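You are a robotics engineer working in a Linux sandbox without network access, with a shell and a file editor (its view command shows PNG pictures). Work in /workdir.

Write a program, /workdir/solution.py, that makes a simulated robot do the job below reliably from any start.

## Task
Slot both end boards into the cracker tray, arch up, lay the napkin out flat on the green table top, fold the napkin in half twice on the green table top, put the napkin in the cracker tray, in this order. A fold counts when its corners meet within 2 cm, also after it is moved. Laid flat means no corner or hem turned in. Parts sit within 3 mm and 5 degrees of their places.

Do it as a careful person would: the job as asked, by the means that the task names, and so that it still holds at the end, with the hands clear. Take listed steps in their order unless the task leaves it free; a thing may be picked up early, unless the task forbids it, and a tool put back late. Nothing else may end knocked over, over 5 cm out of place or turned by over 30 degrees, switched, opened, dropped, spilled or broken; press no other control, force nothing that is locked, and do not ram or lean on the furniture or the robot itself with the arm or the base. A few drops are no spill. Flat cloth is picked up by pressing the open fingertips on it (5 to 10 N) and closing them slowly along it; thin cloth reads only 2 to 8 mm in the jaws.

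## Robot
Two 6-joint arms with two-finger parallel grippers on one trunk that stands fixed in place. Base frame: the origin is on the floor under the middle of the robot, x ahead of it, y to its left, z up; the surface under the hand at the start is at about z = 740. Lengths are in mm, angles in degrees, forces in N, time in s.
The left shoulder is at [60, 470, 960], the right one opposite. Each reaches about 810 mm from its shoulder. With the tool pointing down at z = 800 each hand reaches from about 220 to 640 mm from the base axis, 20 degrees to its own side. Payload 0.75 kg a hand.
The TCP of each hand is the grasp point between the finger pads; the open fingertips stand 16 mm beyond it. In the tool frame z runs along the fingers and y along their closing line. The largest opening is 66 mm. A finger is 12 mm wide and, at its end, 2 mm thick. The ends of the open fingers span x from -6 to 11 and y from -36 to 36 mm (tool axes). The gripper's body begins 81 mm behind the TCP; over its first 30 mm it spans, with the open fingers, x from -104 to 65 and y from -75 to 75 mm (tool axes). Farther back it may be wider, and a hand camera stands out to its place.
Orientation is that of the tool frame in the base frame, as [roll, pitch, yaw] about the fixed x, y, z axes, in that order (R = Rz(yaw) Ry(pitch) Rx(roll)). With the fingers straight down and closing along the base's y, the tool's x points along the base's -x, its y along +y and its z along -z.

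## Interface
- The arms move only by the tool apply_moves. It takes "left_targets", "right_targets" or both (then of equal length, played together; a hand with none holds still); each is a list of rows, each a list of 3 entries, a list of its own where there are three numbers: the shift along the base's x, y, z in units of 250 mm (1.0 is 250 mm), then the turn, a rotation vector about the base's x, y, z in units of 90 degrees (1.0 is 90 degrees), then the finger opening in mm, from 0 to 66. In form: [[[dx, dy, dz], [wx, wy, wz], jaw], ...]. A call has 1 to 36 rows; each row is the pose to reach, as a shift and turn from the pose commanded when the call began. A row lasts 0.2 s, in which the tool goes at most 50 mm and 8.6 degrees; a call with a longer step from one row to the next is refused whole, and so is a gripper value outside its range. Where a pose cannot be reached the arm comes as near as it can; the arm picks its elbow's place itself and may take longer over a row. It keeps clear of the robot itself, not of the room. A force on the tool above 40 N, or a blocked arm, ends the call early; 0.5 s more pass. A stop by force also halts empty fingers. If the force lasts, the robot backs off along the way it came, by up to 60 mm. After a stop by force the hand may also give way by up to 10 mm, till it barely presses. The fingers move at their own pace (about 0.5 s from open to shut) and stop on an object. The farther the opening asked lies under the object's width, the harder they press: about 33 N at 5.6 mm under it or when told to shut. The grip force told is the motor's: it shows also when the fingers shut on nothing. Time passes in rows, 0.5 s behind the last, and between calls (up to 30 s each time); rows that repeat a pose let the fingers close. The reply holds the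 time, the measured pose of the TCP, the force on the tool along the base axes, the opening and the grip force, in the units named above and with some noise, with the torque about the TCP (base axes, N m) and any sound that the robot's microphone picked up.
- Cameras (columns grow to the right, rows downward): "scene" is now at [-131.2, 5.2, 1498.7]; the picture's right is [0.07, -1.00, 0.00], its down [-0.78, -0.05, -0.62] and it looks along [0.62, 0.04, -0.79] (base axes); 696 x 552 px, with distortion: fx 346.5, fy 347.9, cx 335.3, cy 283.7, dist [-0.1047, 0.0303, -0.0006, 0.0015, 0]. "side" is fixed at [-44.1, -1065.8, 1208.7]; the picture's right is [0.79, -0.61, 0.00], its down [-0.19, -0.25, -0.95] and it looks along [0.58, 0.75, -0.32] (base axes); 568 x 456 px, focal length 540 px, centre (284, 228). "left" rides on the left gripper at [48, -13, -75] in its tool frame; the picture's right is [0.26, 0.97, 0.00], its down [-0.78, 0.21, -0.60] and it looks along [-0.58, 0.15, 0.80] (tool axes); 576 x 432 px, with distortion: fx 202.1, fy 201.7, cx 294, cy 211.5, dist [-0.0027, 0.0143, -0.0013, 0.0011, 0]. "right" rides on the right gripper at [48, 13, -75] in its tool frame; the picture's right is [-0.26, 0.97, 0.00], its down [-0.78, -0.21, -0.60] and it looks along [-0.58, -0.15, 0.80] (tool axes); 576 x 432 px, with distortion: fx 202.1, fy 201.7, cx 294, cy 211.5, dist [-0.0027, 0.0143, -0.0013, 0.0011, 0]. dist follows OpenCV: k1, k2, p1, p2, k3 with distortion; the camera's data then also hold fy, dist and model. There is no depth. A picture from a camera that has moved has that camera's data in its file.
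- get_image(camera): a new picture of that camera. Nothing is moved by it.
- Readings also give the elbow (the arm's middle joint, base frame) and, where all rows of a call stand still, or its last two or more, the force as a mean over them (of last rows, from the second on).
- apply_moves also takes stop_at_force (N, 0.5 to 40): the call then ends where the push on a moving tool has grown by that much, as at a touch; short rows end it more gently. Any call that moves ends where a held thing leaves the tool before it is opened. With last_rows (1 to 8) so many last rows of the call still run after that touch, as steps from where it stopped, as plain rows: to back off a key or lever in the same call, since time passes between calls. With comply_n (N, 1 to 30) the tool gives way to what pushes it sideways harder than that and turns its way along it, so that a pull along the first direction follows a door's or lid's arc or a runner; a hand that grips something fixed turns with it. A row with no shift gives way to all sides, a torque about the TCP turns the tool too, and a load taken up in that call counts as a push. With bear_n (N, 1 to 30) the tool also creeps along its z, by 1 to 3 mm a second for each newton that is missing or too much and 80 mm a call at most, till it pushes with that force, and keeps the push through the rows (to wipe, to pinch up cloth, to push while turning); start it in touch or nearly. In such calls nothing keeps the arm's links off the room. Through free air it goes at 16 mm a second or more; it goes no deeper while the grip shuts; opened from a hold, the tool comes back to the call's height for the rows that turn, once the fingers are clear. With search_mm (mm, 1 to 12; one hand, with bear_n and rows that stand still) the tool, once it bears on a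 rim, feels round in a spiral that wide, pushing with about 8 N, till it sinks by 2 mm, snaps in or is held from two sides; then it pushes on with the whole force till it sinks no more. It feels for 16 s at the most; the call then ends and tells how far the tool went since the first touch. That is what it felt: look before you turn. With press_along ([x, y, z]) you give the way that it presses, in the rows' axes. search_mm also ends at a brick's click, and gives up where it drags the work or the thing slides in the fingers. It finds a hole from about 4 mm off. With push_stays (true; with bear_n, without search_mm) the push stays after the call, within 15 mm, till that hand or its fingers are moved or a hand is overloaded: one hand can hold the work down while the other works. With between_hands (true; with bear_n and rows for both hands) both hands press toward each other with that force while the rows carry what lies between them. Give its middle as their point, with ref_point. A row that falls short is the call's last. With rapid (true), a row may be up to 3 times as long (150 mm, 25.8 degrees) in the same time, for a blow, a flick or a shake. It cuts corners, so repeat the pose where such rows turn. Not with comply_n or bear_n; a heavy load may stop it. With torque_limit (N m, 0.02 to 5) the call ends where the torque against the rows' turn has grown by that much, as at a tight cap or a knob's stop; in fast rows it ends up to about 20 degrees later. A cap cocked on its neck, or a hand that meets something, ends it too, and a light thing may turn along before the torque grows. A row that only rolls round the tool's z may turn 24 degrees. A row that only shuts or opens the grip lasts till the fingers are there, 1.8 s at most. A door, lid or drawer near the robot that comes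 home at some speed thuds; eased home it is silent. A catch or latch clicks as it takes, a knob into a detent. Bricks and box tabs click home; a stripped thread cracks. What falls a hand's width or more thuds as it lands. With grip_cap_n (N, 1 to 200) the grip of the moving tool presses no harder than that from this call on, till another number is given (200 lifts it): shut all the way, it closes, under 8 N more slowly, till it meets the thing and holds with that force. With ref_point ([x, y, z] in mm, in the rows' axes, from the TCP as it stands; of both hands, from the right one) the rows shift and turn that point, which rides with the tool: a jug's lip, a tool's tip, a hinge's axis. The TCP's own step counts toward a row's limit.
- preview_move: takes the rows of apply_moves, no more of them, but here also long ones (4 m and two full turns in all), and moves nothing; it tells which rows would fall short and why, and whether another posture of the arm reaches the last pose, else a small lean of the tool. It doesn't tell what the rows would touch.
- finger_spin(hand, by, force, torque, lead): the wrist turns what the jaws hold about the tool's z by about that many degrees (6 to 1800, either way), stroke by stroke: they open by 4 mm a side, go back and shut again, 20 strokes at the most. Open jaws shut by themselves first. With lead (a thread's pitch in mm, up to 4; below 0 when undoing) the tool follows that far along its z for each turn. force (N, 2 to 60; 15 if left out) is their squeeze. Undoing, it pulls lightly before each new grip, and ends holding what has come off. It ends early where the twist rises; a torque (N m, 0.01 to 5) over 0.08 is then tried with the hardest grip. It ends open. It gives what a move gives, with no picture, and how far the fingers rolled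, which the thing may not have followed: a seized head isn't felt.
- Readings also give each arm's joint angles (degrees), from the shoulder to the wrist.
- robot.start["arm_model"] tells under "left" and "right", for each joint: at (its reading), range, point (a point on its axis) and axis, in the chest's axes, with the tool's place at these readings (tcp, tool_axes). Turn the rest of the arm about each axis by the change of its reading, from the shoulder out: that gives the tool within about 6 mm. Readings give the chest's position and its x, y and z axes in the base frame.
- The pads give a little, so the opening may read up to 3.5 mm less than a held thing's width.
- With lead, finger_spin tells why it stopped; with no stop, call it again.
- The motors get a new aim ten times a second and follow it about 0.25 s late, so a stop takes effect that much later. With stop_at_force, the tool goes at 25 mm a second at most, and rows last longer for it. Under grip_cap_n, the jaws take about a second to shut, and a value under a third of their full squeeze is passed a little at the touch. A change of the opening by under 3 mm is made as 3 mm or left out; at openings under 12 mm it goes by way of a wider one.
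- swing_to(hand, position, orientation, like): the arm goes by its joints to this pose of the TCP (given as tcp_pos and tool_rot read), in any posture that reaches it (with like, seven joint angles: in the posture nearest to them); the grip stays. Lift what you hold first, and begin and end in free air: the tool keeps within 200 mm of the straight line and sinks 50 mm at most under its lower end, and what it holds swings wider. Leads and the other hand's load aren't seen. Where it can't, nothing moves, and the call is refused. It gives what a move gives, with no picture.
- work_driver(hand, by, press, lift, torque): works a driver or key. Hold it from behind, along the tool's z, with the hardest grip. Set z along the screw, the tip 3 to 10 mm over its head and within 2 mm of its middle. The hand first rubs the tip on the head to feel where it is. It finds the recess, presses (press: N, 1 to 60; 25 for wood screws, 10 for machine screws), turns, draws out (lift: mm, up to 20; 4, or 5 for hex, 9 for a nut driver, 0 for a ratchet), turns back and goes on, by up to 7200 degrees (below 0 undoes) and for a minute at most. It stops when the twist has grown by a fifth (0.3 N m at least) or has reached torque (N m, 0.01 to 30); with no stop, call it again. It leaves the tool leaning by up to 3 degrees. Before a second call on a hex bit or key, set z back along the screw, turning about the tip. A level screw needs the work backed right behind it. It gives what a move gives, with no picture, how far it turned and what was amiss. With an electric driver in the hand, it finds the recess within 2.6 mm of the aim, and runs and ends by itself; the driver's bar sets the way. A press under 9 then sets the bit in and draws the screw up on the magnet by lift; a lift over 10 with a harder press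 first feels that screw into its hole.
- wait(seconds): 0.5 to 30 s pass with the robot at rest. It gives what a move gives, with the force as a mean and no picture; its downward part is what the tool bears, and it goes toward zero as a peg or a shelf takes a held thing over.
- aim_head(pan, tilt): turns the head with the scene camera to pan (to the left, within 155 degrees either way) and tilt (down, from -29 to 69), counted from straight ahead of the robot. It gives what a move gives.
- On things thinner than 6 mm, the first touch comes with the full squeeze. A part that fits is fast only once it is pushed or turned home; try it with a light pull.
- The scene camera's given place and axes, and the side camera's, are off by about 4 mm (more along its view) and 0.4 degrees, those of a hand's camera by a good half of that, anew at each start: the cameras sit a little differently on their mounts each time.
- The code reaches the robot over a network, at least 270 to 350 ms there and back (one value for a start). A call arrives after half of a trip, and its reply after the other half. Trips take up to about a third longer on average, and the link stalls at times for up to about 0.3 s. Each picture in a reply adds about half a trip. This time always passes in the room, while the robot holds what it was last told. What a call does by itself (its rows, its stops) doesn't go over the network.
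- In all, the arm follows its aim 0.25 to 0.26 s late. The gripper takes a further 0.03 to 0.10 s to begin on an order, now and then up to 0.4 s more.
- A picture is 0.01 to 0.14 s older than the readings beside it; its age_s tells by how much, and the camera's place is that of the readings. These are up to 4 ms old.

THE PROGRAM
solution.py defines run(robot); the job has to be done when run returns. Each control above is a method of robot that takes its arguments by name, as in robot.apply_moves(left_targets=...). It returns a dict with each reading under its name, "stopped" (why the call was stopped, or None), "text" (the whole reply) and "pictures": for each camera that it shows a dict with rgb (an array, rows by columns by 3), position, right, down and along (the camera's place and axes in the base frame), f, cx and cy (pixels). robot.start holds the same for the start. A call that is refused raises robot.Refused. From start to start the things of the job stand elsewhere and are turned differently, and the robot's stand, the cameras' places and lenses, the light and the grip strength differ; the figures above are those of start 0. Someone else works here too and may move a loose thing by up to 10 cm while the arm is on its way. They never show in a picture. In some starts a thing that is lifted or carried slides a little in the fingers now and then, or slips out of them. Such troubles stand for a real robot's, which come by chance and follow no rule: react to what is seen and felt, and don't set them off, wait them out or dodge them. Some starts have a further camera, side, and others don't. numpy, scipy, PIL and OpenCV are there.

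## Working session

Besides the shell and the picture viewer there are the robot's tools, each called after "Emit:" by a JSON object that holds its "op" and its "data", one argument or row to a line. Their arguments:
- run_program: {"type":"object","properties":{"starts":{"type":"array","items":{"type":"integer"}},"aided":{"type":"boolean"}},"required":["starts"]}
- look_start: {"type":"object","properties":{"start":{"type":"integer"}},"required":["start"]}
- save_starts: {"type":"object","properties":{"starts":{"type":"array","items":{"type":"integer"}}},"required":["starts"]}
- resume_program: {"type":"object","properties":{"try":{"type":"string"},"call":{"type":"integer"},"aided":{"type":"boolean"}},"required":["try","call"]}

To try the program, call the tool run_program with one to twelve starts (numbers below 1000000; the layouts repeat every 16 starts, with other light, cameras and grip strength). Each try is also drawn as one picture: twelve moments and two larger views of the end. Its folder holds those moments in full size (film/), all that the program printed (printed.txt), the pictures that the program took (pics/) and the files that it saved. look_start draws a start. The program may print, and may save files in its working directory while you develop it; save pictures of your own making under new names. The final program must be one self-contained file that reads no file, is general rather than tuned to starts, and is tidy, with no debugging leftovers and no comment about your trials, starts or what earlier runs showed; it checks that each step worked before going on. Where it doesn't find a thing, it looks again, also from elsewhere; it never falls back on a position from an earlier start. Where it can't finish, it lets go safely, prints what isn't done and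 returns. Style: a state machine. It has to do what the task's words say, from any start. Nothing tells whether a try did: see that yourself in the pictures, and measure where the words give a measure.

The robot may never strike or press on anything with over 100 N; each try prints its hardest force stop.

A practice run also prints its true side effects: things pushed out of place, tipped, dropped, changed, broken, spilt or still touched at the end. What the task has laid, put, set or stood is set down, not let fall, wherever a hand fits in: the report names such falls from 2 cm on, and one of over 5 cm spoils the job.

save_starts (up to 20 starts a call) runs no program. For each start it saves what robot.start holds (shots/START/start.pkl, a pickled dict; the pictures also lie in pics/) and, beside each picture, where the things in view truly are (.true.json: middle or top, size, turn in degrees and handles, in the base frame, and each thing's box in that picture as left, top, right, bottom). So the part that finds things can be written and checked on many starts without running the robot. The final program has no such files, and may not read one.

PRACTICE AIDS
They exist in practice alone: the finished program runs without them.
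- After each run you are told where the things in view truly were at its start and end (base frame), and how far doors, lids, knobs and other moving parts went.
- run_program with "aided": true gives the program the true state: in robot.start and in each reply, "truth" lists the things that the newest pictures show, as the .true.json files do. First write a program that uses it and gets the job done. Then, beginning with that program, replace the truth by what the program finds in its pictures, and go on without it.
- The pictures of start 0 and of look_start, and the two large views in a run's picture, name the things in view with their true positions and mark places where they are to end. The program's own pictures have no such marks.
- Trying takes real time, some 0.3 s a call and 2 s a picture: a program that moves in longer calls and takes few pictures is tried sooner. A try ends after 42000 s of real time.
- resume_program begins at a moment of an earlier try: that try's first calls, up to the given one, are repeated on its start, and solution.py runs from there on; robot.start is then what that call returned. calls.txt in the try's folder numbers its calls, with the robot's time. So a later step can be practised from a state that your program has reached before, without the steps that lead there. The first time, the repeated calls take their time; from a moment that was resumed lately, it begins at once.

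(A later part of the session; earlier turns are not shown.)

```bash
cd /workdir; cat src/g_cloth.py src/i_hands.py
```

```text
# ---------------------------------------------------------------- the napkin as the scene camera shows it

SIDE, CHECK_PERIOD = 340.0, 29.8
RIGHT_HEM, FAR_HEM, LEFT_HEM, NEAR_HEM = range(4)
FLAT_BLUNTNESS = (9.0, 7.0, 7.0, 9.0)


class Cloth:
    """The napkin's outline on the table, the four straight sides that fit it best, and the run of its checks."""

    def __init__(self, table):
        self.chart = table.chart
        self.outline = self.find_outline(table)
        mask = np.zeros(table.cloth.shape, np.uint8)
        mask = cv2.fillPoly(mask, [np.round(self.chart.cells(self.outline)[:, ::-1] * 16).astype(np.int32)], 1, shift=4) > 0
        self.points = self.chart.place(np.argwhere(mask))
        self.share = cv2.contourArea(self.outline[:, :2].astype(np.float32)) / SIDE ** 2
        self.middle = self.points.mean(axis=0)
        self.depth = self.chart.cell * (depth_in(mask) - np.where(mask, 1, 0))
        self.hull = np.sort(spatial.ConvexHull(self.outline[:, :2]).vertices)
        self.grain = self.find_grain(table.yellow, mask)
        self.corners, self.ragged = self.fit_sides()
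        sides = np.roll(self.corners, -1, axis=0) - self.corners
        self.lengths = np.linalg.norm(sides, axis=1)
        self.normals = np.array([unit(sides[k - 1] - sides[k - 3]) for k in range(4)])
        self.blunt = spatial.distance.cdist(self.corners, self.outline).min(axis=1)
        self.peaks = self.outline[(self.outline @ (self.corners - np.roll(self.corners, 2, axis=0)).T).argmax(axis=0)]
        self.skew = np.linalg.norm(self.corners[0] - self.corners[2]) - np.linalg.norm(self.corners[1] - self.corners[3])

    def find_outline(self, table):
        """Points round the cloth, counter-clockwise, where the picture's red falls off most steeply."""
        contour = max(cv2.findContours(table.cloth.astype(np.uint8), cv2.RETR_LIST, cv2.CHAIN_APPROX_NONE)[0], key=len)
        contour = contour[:, 0, ::-1].copy()
        rough = self.chart.place(contour if cv2.contourArea(contour, oriented=True) > 0 else contour[::-1])
        rough = ndimage.gaussian_filter1d(rough, 1.0, axis=0, mode="wrap")
        outward = np.cross(ndimage.gaussian_filter1d(rough, 2.0, axis=0, order=1, mode="wrap"), UP)
        outward /= np.linalg.norm(outward, axis=1, keepdims=True) + 1e-9
        steps = np.arange(-8.0, 4.1)
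        red = self.chart.value(table.red, (rough[:, None] + steps[:, None] * outward[:, None]).reshape(-1, 3))
        fall = np.maximum(-np.diff(red.reshape(len(rough), -1), axis=1), 0) ** 2 + 1e-5
        fall = ndimage.gaussian_filter1d(fall, 1.0, axis=0, mode="wrap")
        return rough + outward * (fall @ (steps[1:] - 0.5) / fall.sum(axis=1))[:, None]

    def find_grain(self, yellow, mask):
        """Per cell a complex number: its angle is four times the checks' bearing, its size (to 1) how plain they are."""
        window = ndimage.find_objects(mask.astype(np.uint8))[0]
        inside, x, y = grown(mask, -1)[window], self.chart.x[window], self.chart.y[window]

        def mean(image):
            return cv2.GaussianBlur((image * inside).astype(np.float32), (0, 0), 17 / self.chart.cell)

        weight = mean(1.0) + 1e-3
        signal, grain = yellow[window] - mean(yellow[window]) / weight, np.zeros(mask.shape, complex)
        for angle in range(0, 180, 10):
            phase = 2 * math.pi / CHECK_PERIOD * (x * heading(angle)[0] + y * heading(angle)[1])
            power = mean(signal * np.cos(phase)) ** 2 + mean(signal * np.sin(phase)) ** 2
            grain[window] += power * np.exp(4j * math.radians(angle))
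        grain[window] /= weight * mean(signal ** 2) + 1e-6
        return grain

    def fit_sides(self):
        """Corners (counter-clockwise from near right), and how far the outline strays from the side after each."""
        yaw = wrap(cv2.minAreaRect(self.outline[self.hull, :2].astype(np.float32))[2], 90)
        normals = np.array([heading(yaw - 90 + 90 * k) for k in range(4)])
        behind = (self.outline @ normals.T).max(axis=0) - self.outline @ normals.T
        lines, ragged = [], []
        for k, normal in enumerate(normals):
            along = np.cross(UP, normal)
            points = self.outline[behind.argmin(axis=1) == k]
            if len(points) < 8:
                points = self.outline[np.argsort(behind[:, k])[:8]]
            u, v = points @ along, points @ normal
            slope, level = 0.0, np.percentile(v, 70)
            for scale in (12, 6, 3, 2):
                slope, level = np.polyfit(u, v, 1, w=1 / (1 + ((v - slope * u - level) / scale) ** 2))
            slope = np.clip(slope, -0.6, 0.6)
            lines.append(np.r_[(normal - slope * along)[:2], level])
            ragged.append(np.percentile(np.abs(v - slope * u - level), 97))
        lines = np.array(lines)
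        corners = [np.linalg.solve(lines[[k - 1, k], :2], lines[[k - 1, k], 2]) for k in range(4)]
        return np.c_[corners, np.full(4, TABLE_Z)], np.array(ragged)

    @property
    def nearly_open(self):
        return self.share > 0.8 and self.lengths.min() > 260 and self.blunt.max() < 45

    @property
    def tuck(self):
        """How much of the napkin's length is missing at the near hem, on the worse side."""
        return max(SIDE + 6 - self.lengths[0] + self.blunt[0], SIDE + 6 - self.lengths[2] + self.blunt[3])

    def worst_hem(self, suspect):
        """The hem that seems most turned in. Missing length is put down to the hem on the suspect side, or else the near one."""
        bent, short = np.maximum(self.blunt - 4, 0), np.maximum(SIDE + 3 - self.lengths, 0)
        need = bent + np.roll(bent, -1) + np.maximum(self.ragged - 5, 0) + 0.5 * np.maximum(np.roll(short, 1), np.roll(short, -1))
        return np.argmax((need + 0.5) * np.where(self.normals @ suspect > 0.7, 1.6, 1) * [0.8, 0.7, 0.8, 1])

    @property
    def ears(self):
        """The corners of which just the tip is missing from the outline, as when a crease holds it upright."""
        return [k for k in range(4) if 1 <= self.blunt[k] / FLAT_BLUNTNESS[k] < 2]

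    def flaws(self, excused=()):
        """How far the napkin is from lying flat and square, leaving some corners aside; under 1 it does."""
        return max((SIDE + 6 - self.lengths.min()) / 10, max(np.delete(self.blunt / FLAT_BLUNTNESS, list(excused)), default=0),
                   self.ragged.max() / (12 + 2 * len(excused)), abs(self.skew) / 16, (1.03 - self.share) / 0.04)

    @property
    def folded(self):
        """Whether the outline is that of the napkin folded twice, with no layer standing far out."""
        return (np.abs(self.lengths - SIDE / 2 - 6).max() < 26 and self.ragged.max() < 23 and self.blunt.max() < 34
                and abs(self.skew) < 28)

    def corner_toward(self, direction):
        """The corner that points this way most nearly, and the direction in which it does."""
        k = np.argmax(self.corners @ direction)
        return self.corners[k], unit(self.corners[k] - self.corners[k - 2])

    def tips(self):
        """Indices of the outline's points at which its convex hull turns."""
        kept = self.hull
        while len(kept) > 3:
            before, here, after = (self.outline[np.roll(kept, step)] for step in (1, 0, -1))
            areas = np.cross(here - before, after - here)[:, 2]
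            if np.min(areas / np.linalg.norm(after - before, axis=1)) > 6:
                break
            kept = np.delete(kept, np.argmin(areas / np.linalg.norm(after - before, axis=1)))
        return kept

    def edges(self, leading):
        """(cost, start, end) of stretches of the outline, counter-clockwise; the more like a whole hem, the cheaper."""
        found = []
        for i, j in itertools.permutations(self.tips(), 2):
            a, b = self.outline[i], self.outline[j]
            length, along = np.linalg.norm(b - a), unit(b - a)
            outward = np.cross(along, UP)
            off = (np.roll(self.outline, -i, axis=0)[:(j - i) % len(self.outline) + 1] - a) @ outward
            if not 140 < length < 420 or off.max() > 50:
                continue
            strip = a + np.linspace(0.1, 0.9, 12)[:, None] * (b - a) - 16 * outward
            turned = (self.grain * np.exp(-4j * math.radians(bearing(along)))).real
            beyond = np.mean(np.abs((self.points[::7] - (a + b) / 2) @ along) > length / 2 + 10)
            found.append((abs(length - SIDE) / (20 if self.nearly_open else 45) + np.mean(np.maximum(off, -0.6 * off)) / 5 + 6 * beyond
                          + 2.5 * (1 - min(self.chart.value(turned, strip).mean(), 1)) + 2 * max(outward @ leading, 0), a, b))
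        return sorted(found, key=lambda edge: edge[0])

    def spot(self, target, along, gap, margin):
        """The point nearest the target at which both open fingertips stand this far inside the outline."""
        steps = np.arange(-90, 91, 2.0)
        points = (target + np.stack(np.meshgrid(steps, steps, [0.0]), axis=-1)).reshape(-1, 3)
        depth = [self.chart.value(self.depth, points + part * gap / 2 * heading(along)) for part in (-1, 0, 1)]
        points = points[np.min(depth, axis=0) >= margin]
        return points[np.linalg.norm(points - target, axis=1).argmin()] if len(points) else None


def find_hem(shot, point, outward):
    """(normal, distance from the origin) of the cloth's outermost edge near a point on its level; or None."""
    u, v = np.meshgrid(np.arange(-26, 27, 2.0), np.arange(-24, 24.1, 0.5), indexing="ij")
    along = np.cross(UP, outward)
    pixels = shot.pixels((point + u[..., None] * along + v[..., None] * outward).reshape(-1, 3)).reshape(*u.shape, 2)
    cloth = np.clip((shot.sample(shot.red, pixels) - 0.04) / 0.09, 0, 1)
    seen = shot.clear(pixels) & (shot.sample(shot.light, pixels) > 0.2)
    step = ndimage.correlate1d(cloth, np.array([1, 1, 1, 0, -1, -1, -1]) / 3, axis=1)
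    step = np.where(ndimage.minimum_filter1d(seen, 7, axis=1), step, 0)
    rows = np.flatnonzero(step.max(axis=1) > 0.45)
    if len(rows) < 8:
        return None
    u, v = u[rows, 0], v[0, step[rows].argmax(axis=1)]
    slope, level = 0.0, np.median(v)
    for scale in (4.0, 2.0, 1.5):
        slope, level = np.polyfit(u, v, 1, w=1 / (1 + ((v - slope * u - level) / scale) ** 2))
    normal = outward - np.clip(slope, -0.2, 0.2) * along
    return normal, normal @ point + level


def find_corner(shot, corner, outward):
    """Where the two hems meet in a close view of a corner that is expected here and points this way; or None."""
    normals = [rot_z(side) @ outward for side in (45, -45)]
    for _ in range(2):
        hems = [find_hem(shot, corner - 34 * other, normal) for normal, other in (normals, normals[::-1])]
        if None in hems:
            return None
        corner = np.r_[np.linalg.solve([normal[:2] for normal, _ in hems], [level for _, level in hems]), corner[2]]
    return corner


def find_tips(shot, corner, outward):
    """The two outermost tips of the layers at a corner that is expected here and points this way; or None."""
    ahead, aside = np.meshgrid(np.arange(-60, 40, 0.5), np.arange(-55, 55.1, 0.5), indexing="ij")
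    points = corner + ahead[..., None] * outward + aside[..., None] * np.cross(UP, outward)
    pixels = shot.pixels(points.reshape(-1, 3)).reshape(*ahead.shape, 2)
    red, yellow, light = (shot.sample(image, pixels) for image in (shot.red, shot.yellow, shot.light))
    wood = cv2.GaussianBlur((red - np.interp(yellow, *GINGHAM_COLOURS)).astype(np.float32), (0, 0), 1.5) > 0.055
    parts = patches(grown(grown((red > 0.085) & ~wood & (light > 0.2) & shot.clear(pixels), -3), 3))
    cloth = max(parts, key=lambda part: np.sum(part & (yellow > 0.3)), default=None)
    if cloth is None or np.sum(cloth & (yellow > 0.3)) < 400:
        return None
    return np.array([points[cloth][np.argmax((ahead + slant * aside)[cloth])] for slant in (-0.65, 0.65)])


# ---------------------------------------------------------------- handling cloth

PINCH_FORCE, THINNEST_CLOTH, THICKEST_CLOTH, HEM_DIP = 12.0, 1.0, 16.0, 5.0

# Spreads of a corner's tips that are left alone, as the hand camera reads them, and the openings that narrow wider ones.
NEAT_SPREAD, GATHER_GAPS = 17.0, (14.0, 10.0, 8.0, 6.0)
TIDY_SPREAD, TIDY_GAPS = 18.5, (14.0, 12.0, 10.0, 6.0, 6.0)


def holds_cloth(arm):
    return arm.jaw == 0 and THINNEST_CLOTH < arm.gap <= THICKEST_CLOTH


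class Hands:
    """What the fingers do with cloth."""

    def __init__(self, rig):
        self.rig = rig

    def approach(self, poses, jaw):
        self.hover(poses, jaw)
        self.lower(poses)

    def hover(self, poses, jaw):
        """Takes the hands over these poses: together, or one by one where they get in each other's way."""
        goals = {arm: shifted(T, UP * 45) for arm, T in poses.items()}
        try:
            self.rig.travel(goals, jaw=jaw, height=860)
        except Setback:
            self.rig.park(*goals)
            for arm, T in goals.items():
                self.rig.travel({arm: T}, jaw=jaw, height=860)

    def lower(self, poses):
        self.rig.move({arm: shifted(T, UP * (arm.floor + 12)) for arm, T in poses.items()}, speed=120)
        self.rig.move({arm: shifted(T, UP * (arm.floor + 3)) for arm, T in poses.items()}, speed=50)

    def feel_floor(self, arms):
        """Notes the height at which the fingertips read when they bear on the table."""
        for arm in arms:
            edge = apply(arm.pose, box([-1.0, 9.4], [0.0], [TIP]))[:, 2].min() - TABLE_Z - 0.5
            arm.floor = float(np.clip(edge, -7.0, arm.floor + 4.0))

    def bear(self, rows, force, **options):
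        """Bears on the table through rows of (pose, opening) for each arm."""
        return self.rig.play({arm: [(arm.joints(T), jaw) for T, jaw in steps] for arm, steps in rows.items()},
                             bear_n=force, press_along=DOWN, **options)

    @staticmethod
    def righted(arm, angle):
        """The arm's pose, tipped by as much of this angle as a row and the arm's reach allow."""
        poses = (tipped(arm.pose, part * np.clip(angle, -7, 7)) for part in (1.0, 0.7, 0.4))
        return next((T for T in poses if arm.slack(T) > 0), arm.pose)

    def pinch(self, arms, gap, force, creep=(0.0, 0.0, 0.0)):
        """Bears on the cloth with both open fingertips alike and shuts them; returns the arms that hold nothing."""
        self.bear({arm: [(arm.pose, gap)] * 3 for arm in arms}, force)
        level = {arm: self.righted(arm, -1.3 * tilt_of(arm.pose)) for arm in arms}
        self.bear({arm: [(T, gap)] * 3 + [(shifted(T, creep), 0.0)] for arm, T in level.items()}, force)
        if any(arm.gap > THICKEST_CLOTH for arm in arms):
            self.bear({arm: [(arm.pose, 0.0)] for arm in arms}, force)
        self.feel_floor(arms)
        return [arm for arm in arms if not holds_cloth(arm)]

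    def take(self, poses):
        """Pinches the cloth with these poses and lifts it a little; a hand that misses tries once more."""
        self.approach(poses, PINCH_GAP)
        empty = self.pinch(poses, PINCH_GAP, PINCH_FORCE)
        if empty:
            self.bear({arm: [(arm.pose, PINCH_GAP + 8)] for arm in empty}, 6)
            empty = self.pinch(empty, PINCH_GAP + 8, PINCH_FORCE + 4)
        if empty:
            self.unpinch(poses)
            raise Setback("the fingers did not get hold of the napkin")
        self.follow({arm: [shifted(arm.pose, UP * 18)] for arm in poses}, speed=80)

    def sight(self, arm, corner, outward, find):
        """What find makes of a corner of the folded napkin in a picture of the hand above it."""
        found = find(self.rig.look(arm), corner + UP * (arm.floor + 2), outward)
        if found is None:
            raise Setback("the napkin's corner is not where it was")
        return found

    def tips(self, arm, corner, outward):
        """The middle between the tips of a corner's layers, on the level of the point given, and how far they lie apart."""
        tips = self.sight(arm, corner, outward, find_tips)
        return np.r_[tips.mean(axis=0)[:2], corner[2]], np.linalg.norm(tips[0] - tips[1])

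    def pin(self, arm, T):
        """Holds the napkin down until this hand is moved again; fingers that close on a corner would squeeze it out."""
        self.lower({arm: T})
        self.bear({arm: [(arm.pose, STROKE_GAP)] * 3}, 6, push_stays=True)

    def straddle(self, arm, T, goal, outward, gap=WIDE_GAP):
        """Sets the open fingertips down on either side of a corner, with their middle on this point."""
        aim = goal
        for attempt in range(4):
            if attempt:
                self.rig.move({arm: shifted(arm.pose, UP * 16)}, speed=50)
            T = shifted(T, (aim - tip_of(T)) * [1, 1, 0])
            self.lower({arm: T})
            self.rig.settle({arm: shifted(T, UP * (arm.floor + 3))}, 2.0, 1)
            self.bear({arm: [(arm.pose, gap)] * 3}, 6)
            miss = (arm.tip - goal) * [1, 1, 0]
            if abs(np.cross(miss, outward)[2]) < 5 and abs(miss @ outward) < 3.5:
                break
            aim = aim - 0.6 * miss

    def nudge(self, arm, T, goal, outward, wide, narrow):
        """Closes the fingers part way about the tips of a corner's layers, which slides them together."""
        self.straddle(arm, T, goal, outward, wide)
        level = self.righted(arm, -1.3 * tilt_of(arm.pose))
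        self.bear({arm: [(level, wide)] * 2 + [(level, jaw) for jaw in np.linspace(wide, narrow, 6)[1:]]}, 6)
        self.bear({arm: [(arm.pose, narrow), (arm.pose, narrow + 14)]}, 4)
        self.rig.move({arm: shifted(arm.pose, UP * 16)}, speed=50)

    def gather(self, poses, pinning, arm, corner, outward):
        """Nudges the tips of a corner's layers together, if they lie apart; returns whether they then meet."""
        self.hover(poses, {pinning: STROKE_GAP, arm: WIDE_GAP})
        corner, spread = self.tips(arm, corner, outward)
        for gap in GATHER_GAPS:
            if spread < NEAT_SPREAD:
                break
            if not pinning.pressing:
                self.pin(pinning, poses[pinning])
            self.nudge(arm, poses[arm], corner - outward * GATHER_DEPTH, outward, WIDE_GAP, gap)
            self.rig.move({arm: shifted(poses[arm], UP * 45)}, jaw=WIDE_GAP, hold=2)
            corner, spread = self.tips(arm, corner, outward)
        self.rise([pinning] if pinning.pressing else [])
        return spread < NEAT_SPREAD + 5

    def tidy(self, arm, T, wide, outward, narrow):
        """Reaches into the tray and nudges the tips of a corner's layers together there."""
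        over = shifted(T, UP * (BOARD_HEIGHT + 8))
        self.rig.travel({arm: over}, jaw=wide, height=820)
        self.nudge(arm, T, tip_of(T), outward, wide, narrow)
        self.rig.move({arm: over}, speed=110)

    def bite(self, poses, pinning, arm, corner, outward):
        """Shuts the fingers on all layers of a corner, from the bare table on either side, and lifts it a little."""
        self.hover(poses, {pinning: STROKE_GAP, arm: WIDE_GAP})
        self.pin(pinning, poses[pinning])
        self.straddle(arm, poses[arm], self.sight(arm, corner, outward, find_corner) - outward * BITE_DEPTH, outward)
        if self.pinch([arm], WIDE_GAP, PINCH_FORCE, -5 * outward):
            raise Setback("the fingers did not get hold of the napkin's corner")
        self.rise([pinning])
        self.rig.park(pinning)
        self.follow({arm: [shifted(arm.pose, UP * 22)]}, speed=80)

    def twist(self, arm, first, last):
        """Turns the cloth on the table under both open fingertips."""
        self.approach({arm: first}, WIDE_GAP)
        self.bear({arm: [(arm.pose, WIDE_GAP)] * 3}, 4)
        self.bear({arm: [(self.righted(arm, -1.3 * tilt_of(arm.pose)), WIDE_GAP)] * 2}, 4)
        self.rig.move({arm: shifted(last, UP * (arm.pose[2, 3] - first[2, 3]))}, speed=80, hold=1, bear_n=4, press_along=DOWN)
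        self.rise([arm])

    def smooth(self, arm, first, last):
        """Skims the cloth from the first pose to the last, and presses on it there."""
        self.approach({arm: first}, STROKE_GAP)
        self.rig.move({arm: shifted(last, UP * (arm.floor + 4))}, speed=40, hold=1)
        self.bear({arm: [(arm.pose, STROKE_GAP)] * 8}, PINCH_FORCE)
        self.rise([arm])

    def follow(self, paths, first=0, last=None, **options):
        """Moves along a stretch of planned paths with the cloth in the fingers."""
        reply = self.rig.move({arm: path[first:last] for arm, path in paths.items()}, **options)
        if not all(map(holds_cloth, paths)):
            raise Setback("the napkin slipped from the fingers")
        if reply["stopped"] or any(apart(arm.pose, path[first:last][-1])[0] > 40 for arm, path in paths.items()):
            raise Setback("the hands fell short with the napkin")

    def lay_fold(self, paths):
        """Lifts cloth by its fold line, lets it come to rest and lays it down."""
        self.follow(paths, 0, -4, speed=130, hold=3)
        self.follow(paths, -4, None, speed=110)

    def lay_out(self, paths, travel):
        """Lays down cloth that hangs from near its leading end, and draws that straight with the leading fingertips."""
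        self.follow(paths, 0, -6, speed=130, hold=3)
        self.follow(paths, -6, -3, speed=110)
        self.follow(paths, -3, -1, speed=60)
        self.bear({arm: [(arm.pose, 0.0)] * 2 for arm in paths}, 4)
        rows = {}
        for arm, (*_, down, end) in paths.items():
            first = self.righted(arm, -HEM_DIP * np.sign(down[:3, 1] @ travel) - tilt_of(arm.pose))
            end = shifted(end, UP * (tip_of(first) - tip_of(end))[2])
            last = next((T for T in [tipped(end, tilt_of(first) - tilt_of(end))] if arm.slack(T) > 0), end)
            rows[arm] = [(first, 0.0)] + [(blend(first, last, part), DRAW_GAP) for part in (0, 0.25, 0.5, 0.75, 1, 1)]
        self.bear(rows, 4)
        self.rise(paths)

    def stretch(self, moving, holding):
        """Draws one hand away from the other until the cloth between them is taut."""
        pair = Pair({arm: arm.pose for arm in (moving, holding)})
        outward = pair.outward(moving)
        if pair.span < WHOLE_SPAN - 20:
            self.rig.move({moving: [moving.nearest(shifted(moving.pose, outward * step)) for step in (-8, 3)]}, speed=50, hold=1)
            taut = moving.nearest(shifted(moving.pose, outward * (WHOLE_SPAN - pair.span)))
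            if moving.slack(taut) > 0:
                self.rig.move({moving: taut}, speed=25, stop_at_force=5)
        if not (holds_cloth(moving) and holds_cloth(holding)):
            raise Setback("the napkin slipped from the fingers")

    def rise(self, arms, sweep=(0.0, 0.0, 0.0)):
        if arms:
            self.rig.move({arm: [arm.nearest(shifted(arm.pose, sweep + UP * height)) for height in (6, 70)] for arm in arms},
                          speed=110)

    def release(self, arms, sweep=(0.0, 0.0, 0.0), gap=16.0):
        """Opens the fingers and draws them off the cloth."""
        if arms:
            self.rig.grip(arms, gap)
        self.rise(arms, sweep)

    def unpinch(self, arms):
        """Opens the fingers on the table, so that they smooth out what they had drawn up, and lifts them."""
        self.bear({arm: [(arm.pose, 0.0)] * 2 + [(arm.pose, PINCH_GAP)] for arm in arms}, 5)
        self.rise(arms)

    def draw(self, strokes):
        """Sets the fingertips on the cloth and slides it over the table along these paths."""
        self.approach({arm: path[0] for arm, path in strokes.items()}, STROKE_GAP)
        self.bear({arm: [(arm.pose, STROKE_GAP)] * 2 for arm in strokes}, 4)
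        self.rig.move({arm: [shifted(T, (arm.pose - path[0])[:3, 3]) for T in path[1:]] for arm, path in strokes.items()},
                      speed=100, hold=1, bear_n=4, press_along=DOWN)
        self.rise(strokes)
```

```bash
cd /workdir; cat src/e_reach.py; sed -n 1,200p src/h_plans.py
```

```text
# ---------------------------------------------------------------- the table at one look, and where the hands can go

PLATFORM_X, PLATFORM_TOP, NEAREST_TOUCH, LOW_THINGS = 176.0, 828.0, 230.0, 68.0
DOWN = [0.0, 0.0, -1.0]
WIDE_GAP, PINCH_GAP, STROKE_GAP = 66.0, 46.0, 12.0

# From the napkin's white checks to its yellow ones: how much yellower, and how much redder, they are than the table.
GINGHAM_COLOURS = ((-0.1, 0.0, 0.1, 0.3, 0.5, 0.9), (0.165, 0.215, 0.255, 0.305, 0.345, 0.385))


def tip_pose(point, yaw, lean=0.0, toward=None):
    """Like tool_pose, for the point between the fingertips."""
    return tool_pose(point, yaw, lean, toward) @ pose([-PAD_X, 0, -TIP])


def touch_pose(point, yaw, lean, toward, gap):
    """Like tool_pose, for the lowest part of the fingertips."""
    T = tool_pose((0, 0, 0), yaw, lean, toward)
    return shifted(T, point - touch_of(T, gap))


def touch_of(T, gap=0.0):
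    ends = apply(T, box([-1.0, 9.4], [-gap / 2, gap / 2], [TIP]))
    return ends[ends[:, 2] < ends[:, 2].min() + 0.3].mean(axis=0)


def tip_of(T):
    return apply(T, [PAD_X, 0, TIP])


def tilt_of(T):
    """By how many degrees the fingertip on the tool's +y side stands higher than the other."""
    return math.degrees(math.asin(T[2, 1]))


def about_tips(T, swing):
    """The pose turned about its fingertips by a rotation vector."""
    return pose(tip_of(T) + turn(swing) @ (T[:3, 3] - tip_of(T)), turn(swing) @ T[:3, :3])


def tipped(T, angle):
    """The pose with its tilt grown by this angle."""
    return about_tips(T, unit(np.cross(T[:3, 1], UP)) * angle)


def hand_points(gap):
    """Points on the outside of the hand behind the fingertips, in the tool's axes."""
    half, carriers = gap / 2, min(gap / 2 + 56, 75)
    return np.vstack([box([-8, 16], [-half - 11, half + 11], [-5]), box([-17, 23], [-half - 24, half + 24], [-30]),
                      box([-25, 31], [-carriers, 0, carriers], [-48]), box([70], [-25, 0, 25], [-72, -110]),
                      box([-35, -20, 15, 32, 47, 62], [-76, -38, 0, 38, 76], [-78]), box([-35, 62], [-76, 0, 76], [-110]),
                      box([-88, -70, -52], [-35, 0, 35], [-92]), box([-106], [-35, 0, 35], [-92, -130, -170, -215])])


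def depth_in(mask):
    """For each cell, how many cells it lies inside the mask; below 0 outside."""
    return ndimage.distance_transform_edt(mask) - ndimage.distance_transform_edt(~mask)


def cloth_mask(shot, chart, z, allowed, least_wood=0.0):
    """The chart's cells that the gingham covers: its yellow checks and what is not green, wood or paper round them.

    Sunlit white checks have the colour of wood, so a patch of that colour may be asked to have a least radius.
    """
    pixels = chart.pixels(shot, z)
    red, yellow, light = (shot.sample(image, pixels) for image in (shot.red, shot.yellow, shot.light))
    wood = cv2.GaussianBlur((red - np.interp(yellow, *GINGHAM_COLOURS)).astype(np.float32), (0, 0), 3 / chart.cell) > 0.045
    wood &= grown(grown(grown(wood & (yellow < 0.33), 2), -2 - least_wood / chart.cell), 1.5 * least_wood / chart.cell)
    paper = (yellow < -0.07) & (light > 0.8)
    paper = ndimage.binary_dilation(grown(paper & (yellow < -0.1), -9 / chart.cell), iterations=25, mask=paper)
    other = (red > 0.095) & (red < 0.46) & ~wood & ~grown(paper, 1) & (light * np.exp(red) > 0.8) & shot.clear(pixels) & allowed
    checks = other & (yellow > 0.3)
    pale = other & (red < 0.24) & (light > 0.7)
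    near = 18 / chart.cell
    other = grown(grown(other, 2), -2)
    parts = patches(grown(checks & grown(pale, near), 1.9 * near) & grown(other, -2))
    if not parts:
        return None
    core = max(parts, key=lambda part: np.sum(part & checks))
    if np.sum(core & checks) * chart.cell ** 2 < 250:
        return None
    return ndimage.binary_fill_holes(grown(core, 3) & other)


class Table:
    """The table top in a picture of the scene camera: the napkin, the free space and the height of all else.

    The top is seen from x = near on; its edge may lie nearer, hidden by the robot's platform.
    """

    def __init__(self, shot, tray):
        self.chart = chart = Chart((60, 960), (-760, 760), 2.0)
        green, top = table_region(shot, chart)
        pixels = chart.pixels(shot, TABLE_Z)
        light, self.yellow = shot.sample(shot.light, pixels), shot.sample(shot.yellow, pixels)
        self.red = shot.sample(shot.rgb[..., 0], pixels) / shot.table_rgb[0]
        lit = (green & (light > 0.8)).sum(axis=1)
        self.near = chart.x[np.argmax(lit > 0.45 * np.maximum(green.sum(axis=1), 200)), 0]
        hidden = shot.on_level(shot.pixels([[PLATFORM_X, 0, PLATFORM_TOP]]))[0, 0]
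        self.edge = self.near + 8 if self.near > hidden + 18 else hidden - 12
        top &= chart.x >= self.near
        rim = apply(tray, box([-127, 127], [-130, 130], [0, 45]))
        beside = ~chart.polygon(np.vstack([rim, shot.on_level(shot.pixels(rim))]))
        self.cloth = cloth_mask(shot, chart, TABLE_Z + 1, grown(top, 12) & beside, 16.0)
        self.stowed = cloth_mask(shot, chart, TABLE_Z + 14, chart.polygon(apply(tray, box([-104, 104], [-104, 104], [0]))))
        over = cloth_mask(shot, chart, TABLE_Z + WALL_TOP, chart.polygon(apply(tray, box([-170, 170], [-170, 170], [0]))))
        ring = chart.polygon(rim) & ~grown(chart.polygon(rim), -3)
        self.draped = over is not None and np.sum(over & ring) > 40
        free = green | ~shot.clear(pixels) | (False if self.cloth is None else grown(self.cloth, 4))
        free = grown(grown(free, 4), -4) & beside & top
        front = (chart.x < self.near + 8) & (chart.y < chart.y[top].max() - 10)
        self.berth = chart.cell * depth_in(free | front & beside)
        depth = chart.cell * ndimage.distance_transform_edt(~(free | front))
        paper = grown(grown(~free & (self.yellow < -0.09) & (light > 0.85), -3), 24)
        height = np.where(paper | ~top, np.minimum(3.3 * depth, 280), np.minimum(8 * depth, LOW_THINGS))
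        height[~beside] = WALL_TOP
        along, aside = np.abs(apply(inverse(tray), chart.place(np.moveaxis(np.indices(height.shape), 0, -1)))[..., :2]).transpose(2, 0, 1)
        arch = TRAY_FLOOR + np.interp(along, [50, BOARD_HALF], [BOARD_HEIGHT, 36])
        height = np.select([(along < BOARD_HALF) & (np.abs(aside - SLOT_Y) < 4), (along < 112) & (aside < 131), (along < 129) & (aside < 132)],
                           [arch, TRAY_FLOOR, WALL_TOP], height)
        height[chart.x < PLATFORM_X] = PLATFORM_TOP - TABLE_Z
        self.height = TABLE_Z + ndimage.maximum_filter(height, 7)

    def at(self, image, points):
        cells = np.clip(self.chart.cells(points).round().astype(int), 0, np.array(image.shape) - 1)
        return image[cells[..., 0], cells[..., 1]]

    def admits(self, T, gap):
        """Whether a hand at this pose keeps clear of the table and of what stands on it."""
        points = apply(T, hand_points(gap))
        return np.all(points[:, 2] > self.at(self.height, points) + 4)

    def crowding(self, points, margin, front):
        """By how many mm each set of points comes too near to other things, and reaches over this front line."""
        return (np.maximum(margin - self.at(self.berth, points).min(axis=-1), 0),
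                np.maximum(front - points[..., 0].min(axis=-1), 0))

    def bears(self, arm, T, gap):
        """The arm's slack for setting the fingertips down in this pose; below 0 if it cannot."""
        if tip_of(T)[0] < max(NEAREST_TOUCH, self.near + 4):
            return -1.0
        slack = min(arm.slack(T), arm.slack(shifted(T, UP * 45))) - 3
        return slack if slack < 0 or self.admits(T, gap) else -1.0

    def stances(self, arm, point, along, gap=PINCH_GAP, level=0.0):
        """(cost, pose) for both open fingertips on the table about a point, closing along a bearing."""
        found = []
        for yaw, lean in itertools.product((along + 90, along - 90), range(-45, 46, 5)):
            T = touch_pose(np.array([point[0], point[1], TABLE_Z + level]), yaw, lean, yaw, gap)
            slack = self.bears(arm, T, gap)
            if slack > 0:
                found.append(((lean / 25) ** 2 + effort(arm, T, slack), T))
        return found

    def holds(self, arm, point, yaw, last, twist):
        """(cost, pose) for the shut fingertips at a point in the air, as upright as may be, coming from the last pose."""
        found, outward = [], bearing(np.asarray(point) - SHOULDER[arm.name])
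        roll, low = arm.joints(last)[5], point[2] < TABLE_Z + 25
        leans = [(0, 0, 0)] + [(0, lean, outward + side) for lean in range(8, 81, 8)
                               for side in (0, -35, 35, -70, 70, -120, 120, 180) if abs(side) < 60 or lean < 40]
        leans += [(off, lean, yaw + off + side) for lean in range(6, 49, 6) for side in (0, 180)
                  for off in ({0, -twist, twist, -twist / 2, twist / 2} if low else (0,))]
        for off, lean, toward in leans:
            T = tip_pose(point, yaw + off, lean, toward)
            slack = arm.slack(T)
            if slack > 4 and abs(arm.joints(T)[5] - roll) < 120 and self.admits(T, PINCH_GAP if low else STROKE_GAP):
                found.append((lean / 30 + abs(off) / 40 + apart(T, last)[1] / 60 + max(14 - slack, 0) / 4
                              + 2 * (low and askew(T)), T))
        return found

    def carry(self, start, stations, twist=0.0):
        """Paths of poses from the start poses through stations (per arm: fingertip point and yaw), or None."""
        paths, last = {arm: [] for arm in start}, start
        for station in stations:
            found = best_together({arm: self.holds(arm, *station[arm], last[arm], twist) for arm in start}, 12)
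            if found is None or any(arm.slack(blend(last[arm], T, part)) < 1
                                    for arm, T in found[1].items() for part in (0.25, 0.5, 0.75)):
                return None
            last = found[1]
            for arm, T in last.items():
                paths[arm].append(T)
        return paths

    def strokes(self, arm, points, spin=0.0):
        """(cost, path) for fingertips that slide over the table through these points while they turn by this angle."""
        found, outward = [], bearing(max(np.subtract(points, SHOULDER[arm.name]), key=np.linalg.norm))
        for off, lean, side in itertools.product((0, -40, 40, -80, 80), range(0, 55, 9), (0, -45, 45, 180)):
            path, slack = [], 90.0 if lean or not side else -1.0
            for point, part in zip(points, np.linspace(-0.5, 0.5, len(points))):
                if slack > 0:
                    path.append(touch_pose(point, outward + 180 + off + part * spin, lean, outward + side, STROKE_GAP))
                    slack = min(slack, self.bears(arm, path[-1], STROKE_GAP))
            if slack > 0 and arm.follows(path):
                found.append(((lean / 25) ** 2 + (off / 90) ** 2 + max(11 - slack, 0) / 6, path))
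        return found


def effort(arm, T, slack):
    """A cost for a pose near the end of the arm's reach or of its wrist's roll."""
    return max(11 - slack, 0) / 6 + (max(abs(arm.joints(T)[5]) - 100, 0) / 50) ** 2


def askew(T):
    return abs(tilt_of(T)) > 0.6


def hands_apart(poses, gap):
    if len(poses) < 2:
        return True
    wrists = [apply(T, box([0], [0], [-115, -145, -175, -WRIST_TO_TCP])) for T in poses]
    bodies = [apply(T, hand_points(gap)) for T in poses]
    return math.dist(wrists[0][-1], wrists[1][-1]) > 185 and all(spatial.distance.cdist(a, b).min() > least for a, b, least in (
        (*bodies, 34), (wrists[0], bodies[1], 63), (wrists[1], bodies[0], 63)))


def best_together(options, gap):
    """The cheapest (cost, pose or path per arm) of each arm's options with which the hands keep apart, or None."""
    lists = [sorted(found, key=lambda option: option[0])[:24] for found in options.values()]
    for choice in sorted(itertools.product(*lists), key=lambda choice: sum(option[0] for option in choice)):
        if all(hands_apart(poses, gap) for poses in zip(*(np.reshape(option[1], (-1, 4, 4)) for option in choice))):
            return sum(option[0] for option in choice), {arm: option[1] for arm, option in zip(options, choice)}
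    return None


# ---------------------------------------------------------------- plans for the napkin

CORNER_INSET, HEM_INSET, CREASE_AHEAD, BITE_DEPTH, PIN_INSET = 15.0, 13.0, 15.0, 23.0, 32.0
WHOLE_HANG, HALF_HANG, WHOLE_SPAN = 290.0, 155.0, 298.0
DRAW_GAP, HEM_DRAW, HEM_LEAD = 36.0, 40.0, 35.0
HALF_DIAGONAL, GATHER_DEPTH = SIDE / 4 * math.sqrt(2), 7.0

# The second fold: degrees that the swung half has yet to go, and degrees by which its held part is raised about its diagonal.
SWING = ((90, 160), (90, 135), (90, 110), (85, 90), (70, 80), (55, 70), (40, 60), (28, 48), (18, 42), (8, 40), (6, 26),
         (4, 16), (3, 10))


class Lay:
    """A way to lay down cloth that hangs from the hands: they come down while they draw it along the table."""

    def __init__(self, end, line, way, run):
        self.end, self.line, self.way, self.run = np.array([end[0], end[1], TABLE_Z]), line, way, run
        self.across, self.travel = heading(line), heading(line + 90 * way)

    def rectangle(self, width, length):
        """Points round the patch of table that reaches back from the hands' last place."""
        u, v = np.meshgrid(np.linspace(-length, 0, 13), np.linspace(-width / 2, width / 2, 13))
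        rim = (np.abs(v) == width / 2) | (u == 0) | (u == -length)
        return self.end + u[rim, None] * self.travel + v[rim, None] * self.across

    def descent(self, length, low):
        """Marks (way still to go, height) for the point between the hands, from hanging free to this low one."""
        first, second = np.array([[self.run, length + 12], [self.run - 45, length - 18]])
        return [first, second, (second + low) / 2, low]

    def fold_course(self):
        return self.places(self.descent(HALF_HANG, (max(self.run - 1.3 * HALF_HANG - 30, 12), 15)) + [(0, 6)])

    def hem_course(self):
        """For cloth held near its leading end: the hands set it down short of its place and then draw it on."""
        short = HEM_LEAD + HEM_DRAW
        return self.places(self.descent(WHOLE_HANG, (short - 4, 20)) + [(short, 3), (HEM_LEAD, 3)])

    def places(self, marks):
        return [self.end - back * self.travel + UP * height for back, height in marks]


class Pair:
    """Two hands that hold cloth between them, and how each is turned to the line from right to left."""

    def __init__(self, poses, ease=2.0):
        self.poses, self.ease = poses, ease
        left, right = (tip_of(T) for _, T in sorted(poses.items(), key=lambda item: item[0].name))
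        self.middle, self.line, self.span = (left + right) / 2, bearing(left - right), np.linalg.norm((left - right)[:2])

    def station(self, middle, line=None):
        swing = 0.0 if line is None else wrap(line - self.line)
        half = heading(self.line + swing) * (self.span - self.ease) / 2
        return {arm: (middle + (half if arm.name == "left" else -half) + UP * arm.floor, tool_yaw(T) + swing)
                for arm, T in self.poses.items()}

    def outward(self, arm):
        return heading(self.line) * (1 if arm.name == "left" else -1)


def strain(lay, span, height, lead=0.0):
    """A cost that grows as the hands get toward the end of their reach in a lay."""
    cost = 0.0
    for middle, easy in ((lay.end - lead * lay.travel, 640), (lay.end - lay.run * lay.travel, 770 - 0.15 * height)):
        for name, sign in (("left", 0.5), ("right", -0.5)):
            cost += (max(math.dist((middle + sign * span * lay.across)[:2], SHOULDER[name][:2]) - easy, 0) / 35) ** 2
    return cost


def lays(table, width, length, lines, ways, runs, overhang):
    """(cost, lay) of the lays that leave cloth of this size on the free table; overhang is the mm that cost 1."""
    ends = np.stack(np.meshgrid(np.arange(230, 700, 10.0), np.arange(-130, 300, 12.0), [0.0]), axis=-1).reshape(-1, 1, 3)
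    front = max(table.near, NEAREST_TOUCH - 12)
    for line, way in itertools.product(lines, ways):
        shape = Lay((0, 0), line, way, 0)
        near, over = table.crowding(ends + shape.rectangle(width, length), 12, front + 8)
        costs = near / 6 + over / overhang + table.crowding(ends + shape.rectangle(width, 1), 0, front + 20)[1]
        swept = [table.crowding(ends + shape.rectangle(width, run), 4, PLATFORM_X + 22) for run in runs]
        swept = np.array([(near + over) / 10 + (max(runs) - run) / 35 for (near, over), run in zip(swept, runs)])
        costs = costs + swept.min(axis=0)
        for k in np.flatnonzero(costs < costs.min() + 6):
            yield costs[k], Lay(ends[k, 0], line, way, runs[swept[:, k].argmin()])


def lay_paths(table, pair, lay, course, lift=True, twist=0.0):
    """Paths that take held cloth to the start of a lay's course and along it, or None."""
    top = np.array([pair.middle[0], pair.middle[1], course[0][2]])
    stations = [pair.station(pair.middle + UP * 30), pair.station(top)] if lift else []
    stations.append(pair.station((top + course[0]) / 2 + UP * 15, pair.line + wrap(lay.line - pair.line) / 2))
    return table.carry(pair.poses, stations + [pair.station(place, lay.line) for place in course], twist)


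def best_lay(ranked, paths_of):
    """The best (lay, paths) of the first few (cost, lay) that are unlike each other, or None."""
    plans, tried = [], []
    for cost, lay in sorted(ranked, key=lambda item: item[0]):
        if len(tried) >= 30 or plans and (len(tried) >= 8 or min(plan[0] for plan in plans) < cost + 0.6):
            break
        if any(np.linalg.norm(lay.end - other.end) + 100 * np.linalg.norm(lay.travel - other.travel) < 22 for other in tried):
            continue
        tried.append(lay)
        paths = paths_of(lay)
        if paths:
            plans.append((cost + 0.7 * sum(askew(path[-1]) for path in paths.values()), lay, paths))
    return min(plans, key=lambda plan: plan[0])[1:] if plans else None


def free_middle(table):
    """The middle of the place where the napkin has most room to lie open within both arms' reach."""
    def cost(item):
        return item[0] + (np.linalg.norm(item[1].end - [400 + SIDE / 2, 50, TABLE_Z]) / 50) ** 2

    lay = min(lays(table, SIDE + 20, SIDE, [90], [-1], [SIDE], 6), key=cost)[1]
    return lay.end - SIDE / 2 * lay.travel


def openings(table, home, way, span):
    """(cost, lay) of the lays that spread the whole napkin, toward the robot (way 1) or away from it."""
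    return [(cost + (np.linalg.norm(lay.end - SIDE / 2 * lay.travel - home) / 45) ** 2
             + ((lay.line - 90) / 25) ** 2 + strain(lay, span, WHOLE_HANG, HEM_LEAD), lay)
            for cost, lay in lays(table, SIDE + 10, SIDE, (70, 80, 90, 100, 110), [way], (360, 385, 410), 8)]


def hem_first(table, paths, travel):
    """The paths of a hem course with the fingers pointing ahead while they come down, so that the hem lands ahead."""
    def pointing(arm, T):
        ahead = math.degrees(math.asin(T[:3, 2] @ travel))
        turned = (about_tips(T, np.cross(travel, UP) * max(lean - ahead, 0)) for lean in (26, 18, 10))
        return next((P for P in turned if arm.slack(P) > 3 and table.admits(P, 2)), T)

    return {arm: path[:-3] + [pointing(arm, T) for T in path[-3:-1]] + path[-2:] for arm, path in paths.items()}


def plan_opening(table, pair, home, way):
    """(lay, paths) that lay hanging cloth out open, in this way if it can be."""
    for way in (way, -way):
        plan = best_lay(openings(table, home, way, pair.span),
                        lambda lay: lay_paths(table, pair, lay, lay.hem_course(), lift=False, twist=36))
        if plan:
            return plan[0], hem_first(table, plan[1], plan[0].travel)
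    raise Setback("there is no room to lay the napkin out")


def plan_lift(table, pair, home):
    """Paths that lift held cloth off the table, with the hands side by side over its free middle; or None."""
    top = np.array([min(home[0], 420), min(home[1], 90), TABLE_Z + SIDE + 30])
    swing = wrap(90 - pair.line)
    return table.carry(pair.poses, [pair.station(pair.middle + UP * 30)] + [
        pair.station(pair.middle + (top - pair.middle) * [part ** 2, part ** 2, part], pair.line + swing * part ** 2)
        for part in (0.45, 0.75, 1.0)])


def plan_setting_down(table, holding, home):
    """Paths that lift held cloth clear of the tray and trail it down onto the table's free middle."""
    middle = np.mean([arm.tip for arm in holding], axis=0)
    top = np.array([middle[0], middle[1], max(middle[2], TABLE_Z + 300)])
    ways = [np.array([1.0, 0, 0]), np.array([0, -1.0, 0])][::1 if middle[1] > home[1] - 160 else -1]
    for way, reach in itertools.product(ways, (1.0, 0.5, 0.0)):
        places = [home + way * ahead * reach + UP * height for ahead, height in ((90, top[2] - TABLE_Z), (-10, 150), (-110, 10))]
        paths = table.carry({arm: arm.pose for arm in holding}, [
            {arm: (arm.tip + place - middle, tool_yaw(arm.pose)) for arm in holding} for place in [top] + places])
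        if paths:
            return paths
    return {arm: arm.nearest(shifted(arm.pose, UP * (TABLE_Z + LOW_THINGS + 10 - middle[2]))) for arm in holding}


def edge_grasps(table, cloth, arms, a, b, margin):
    """(cost, poses) to pinch the cloth at both ends of a stretch of its outline, for either order of the hands."""
    ends, found = [], []
    for tip, along in ((a, unit(b - a)), (b, unit(a - b))):
        spots = [(cloth.spot(tip, bearing(along) + 90 + skew, PINCH_GAP, margin), skew) for skew in (0, -15, 15, -30, 30, -50, 50)]
        ends.append((tip, along, [(spot, skew) for spot, skew in spots if spot is not None]))
    for order in (ends, ends[::-1]):
        if order[0][1][1] < 0.3:
            found.append(best_together({arm: [
                (0.5 * cost + (abs(skew) / 25) ** 1.5 + max(np.linalg.norm(spot - tip) - 44, 0) / 10, T) for spot, skew in spots
                for cost, T in table.stances(arm, spot, bearing(along) + 90 + skew)]
                for arm, (tip, along, spots) in zip(arms, order)}, PINCH_GAP))
    return [grasp for grasp in found if grasp and Pair(grasp[1]).span > 110]


def plan_hang(table, edges, cloth, arms, home, margin):
    """(cost, poses, way to lay) for the best of these edges to lift the napkin by; or None."""
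    lay_cost = {way: min(cost for cost, _ in openings(table, home, way, WHOLE_SPAN)) for way in (1, -1)}
    plans = []
    for cost, a, b in edges[:8]:
        if plans and cost > min(plan[0] for plan in plans) - 0.3:
            break
        for effort, poses in edge_grasps(table, cloth, arms, a, b, margin):
            pair = Pair(poses)
            way = 1 if np.cross(b - a, UP) @ heading(pair.line + 90) > 0 else -1
            if plan_lift(table, pair, home):
                plans.append((cost + 0.4 * effort + 0.15 * (lay_cost[way] - min(lay_cost.values())) + 0.7 * (way < 0), poses, way))
    return min(plans, key=lambda plan: plan[0], default=None)


def plan_peel(table, cloth, arm, side):
    """(pose, path) to pinch the napkin's tip on this side and carry it over the rest, to the table's free left part; or None."""
```

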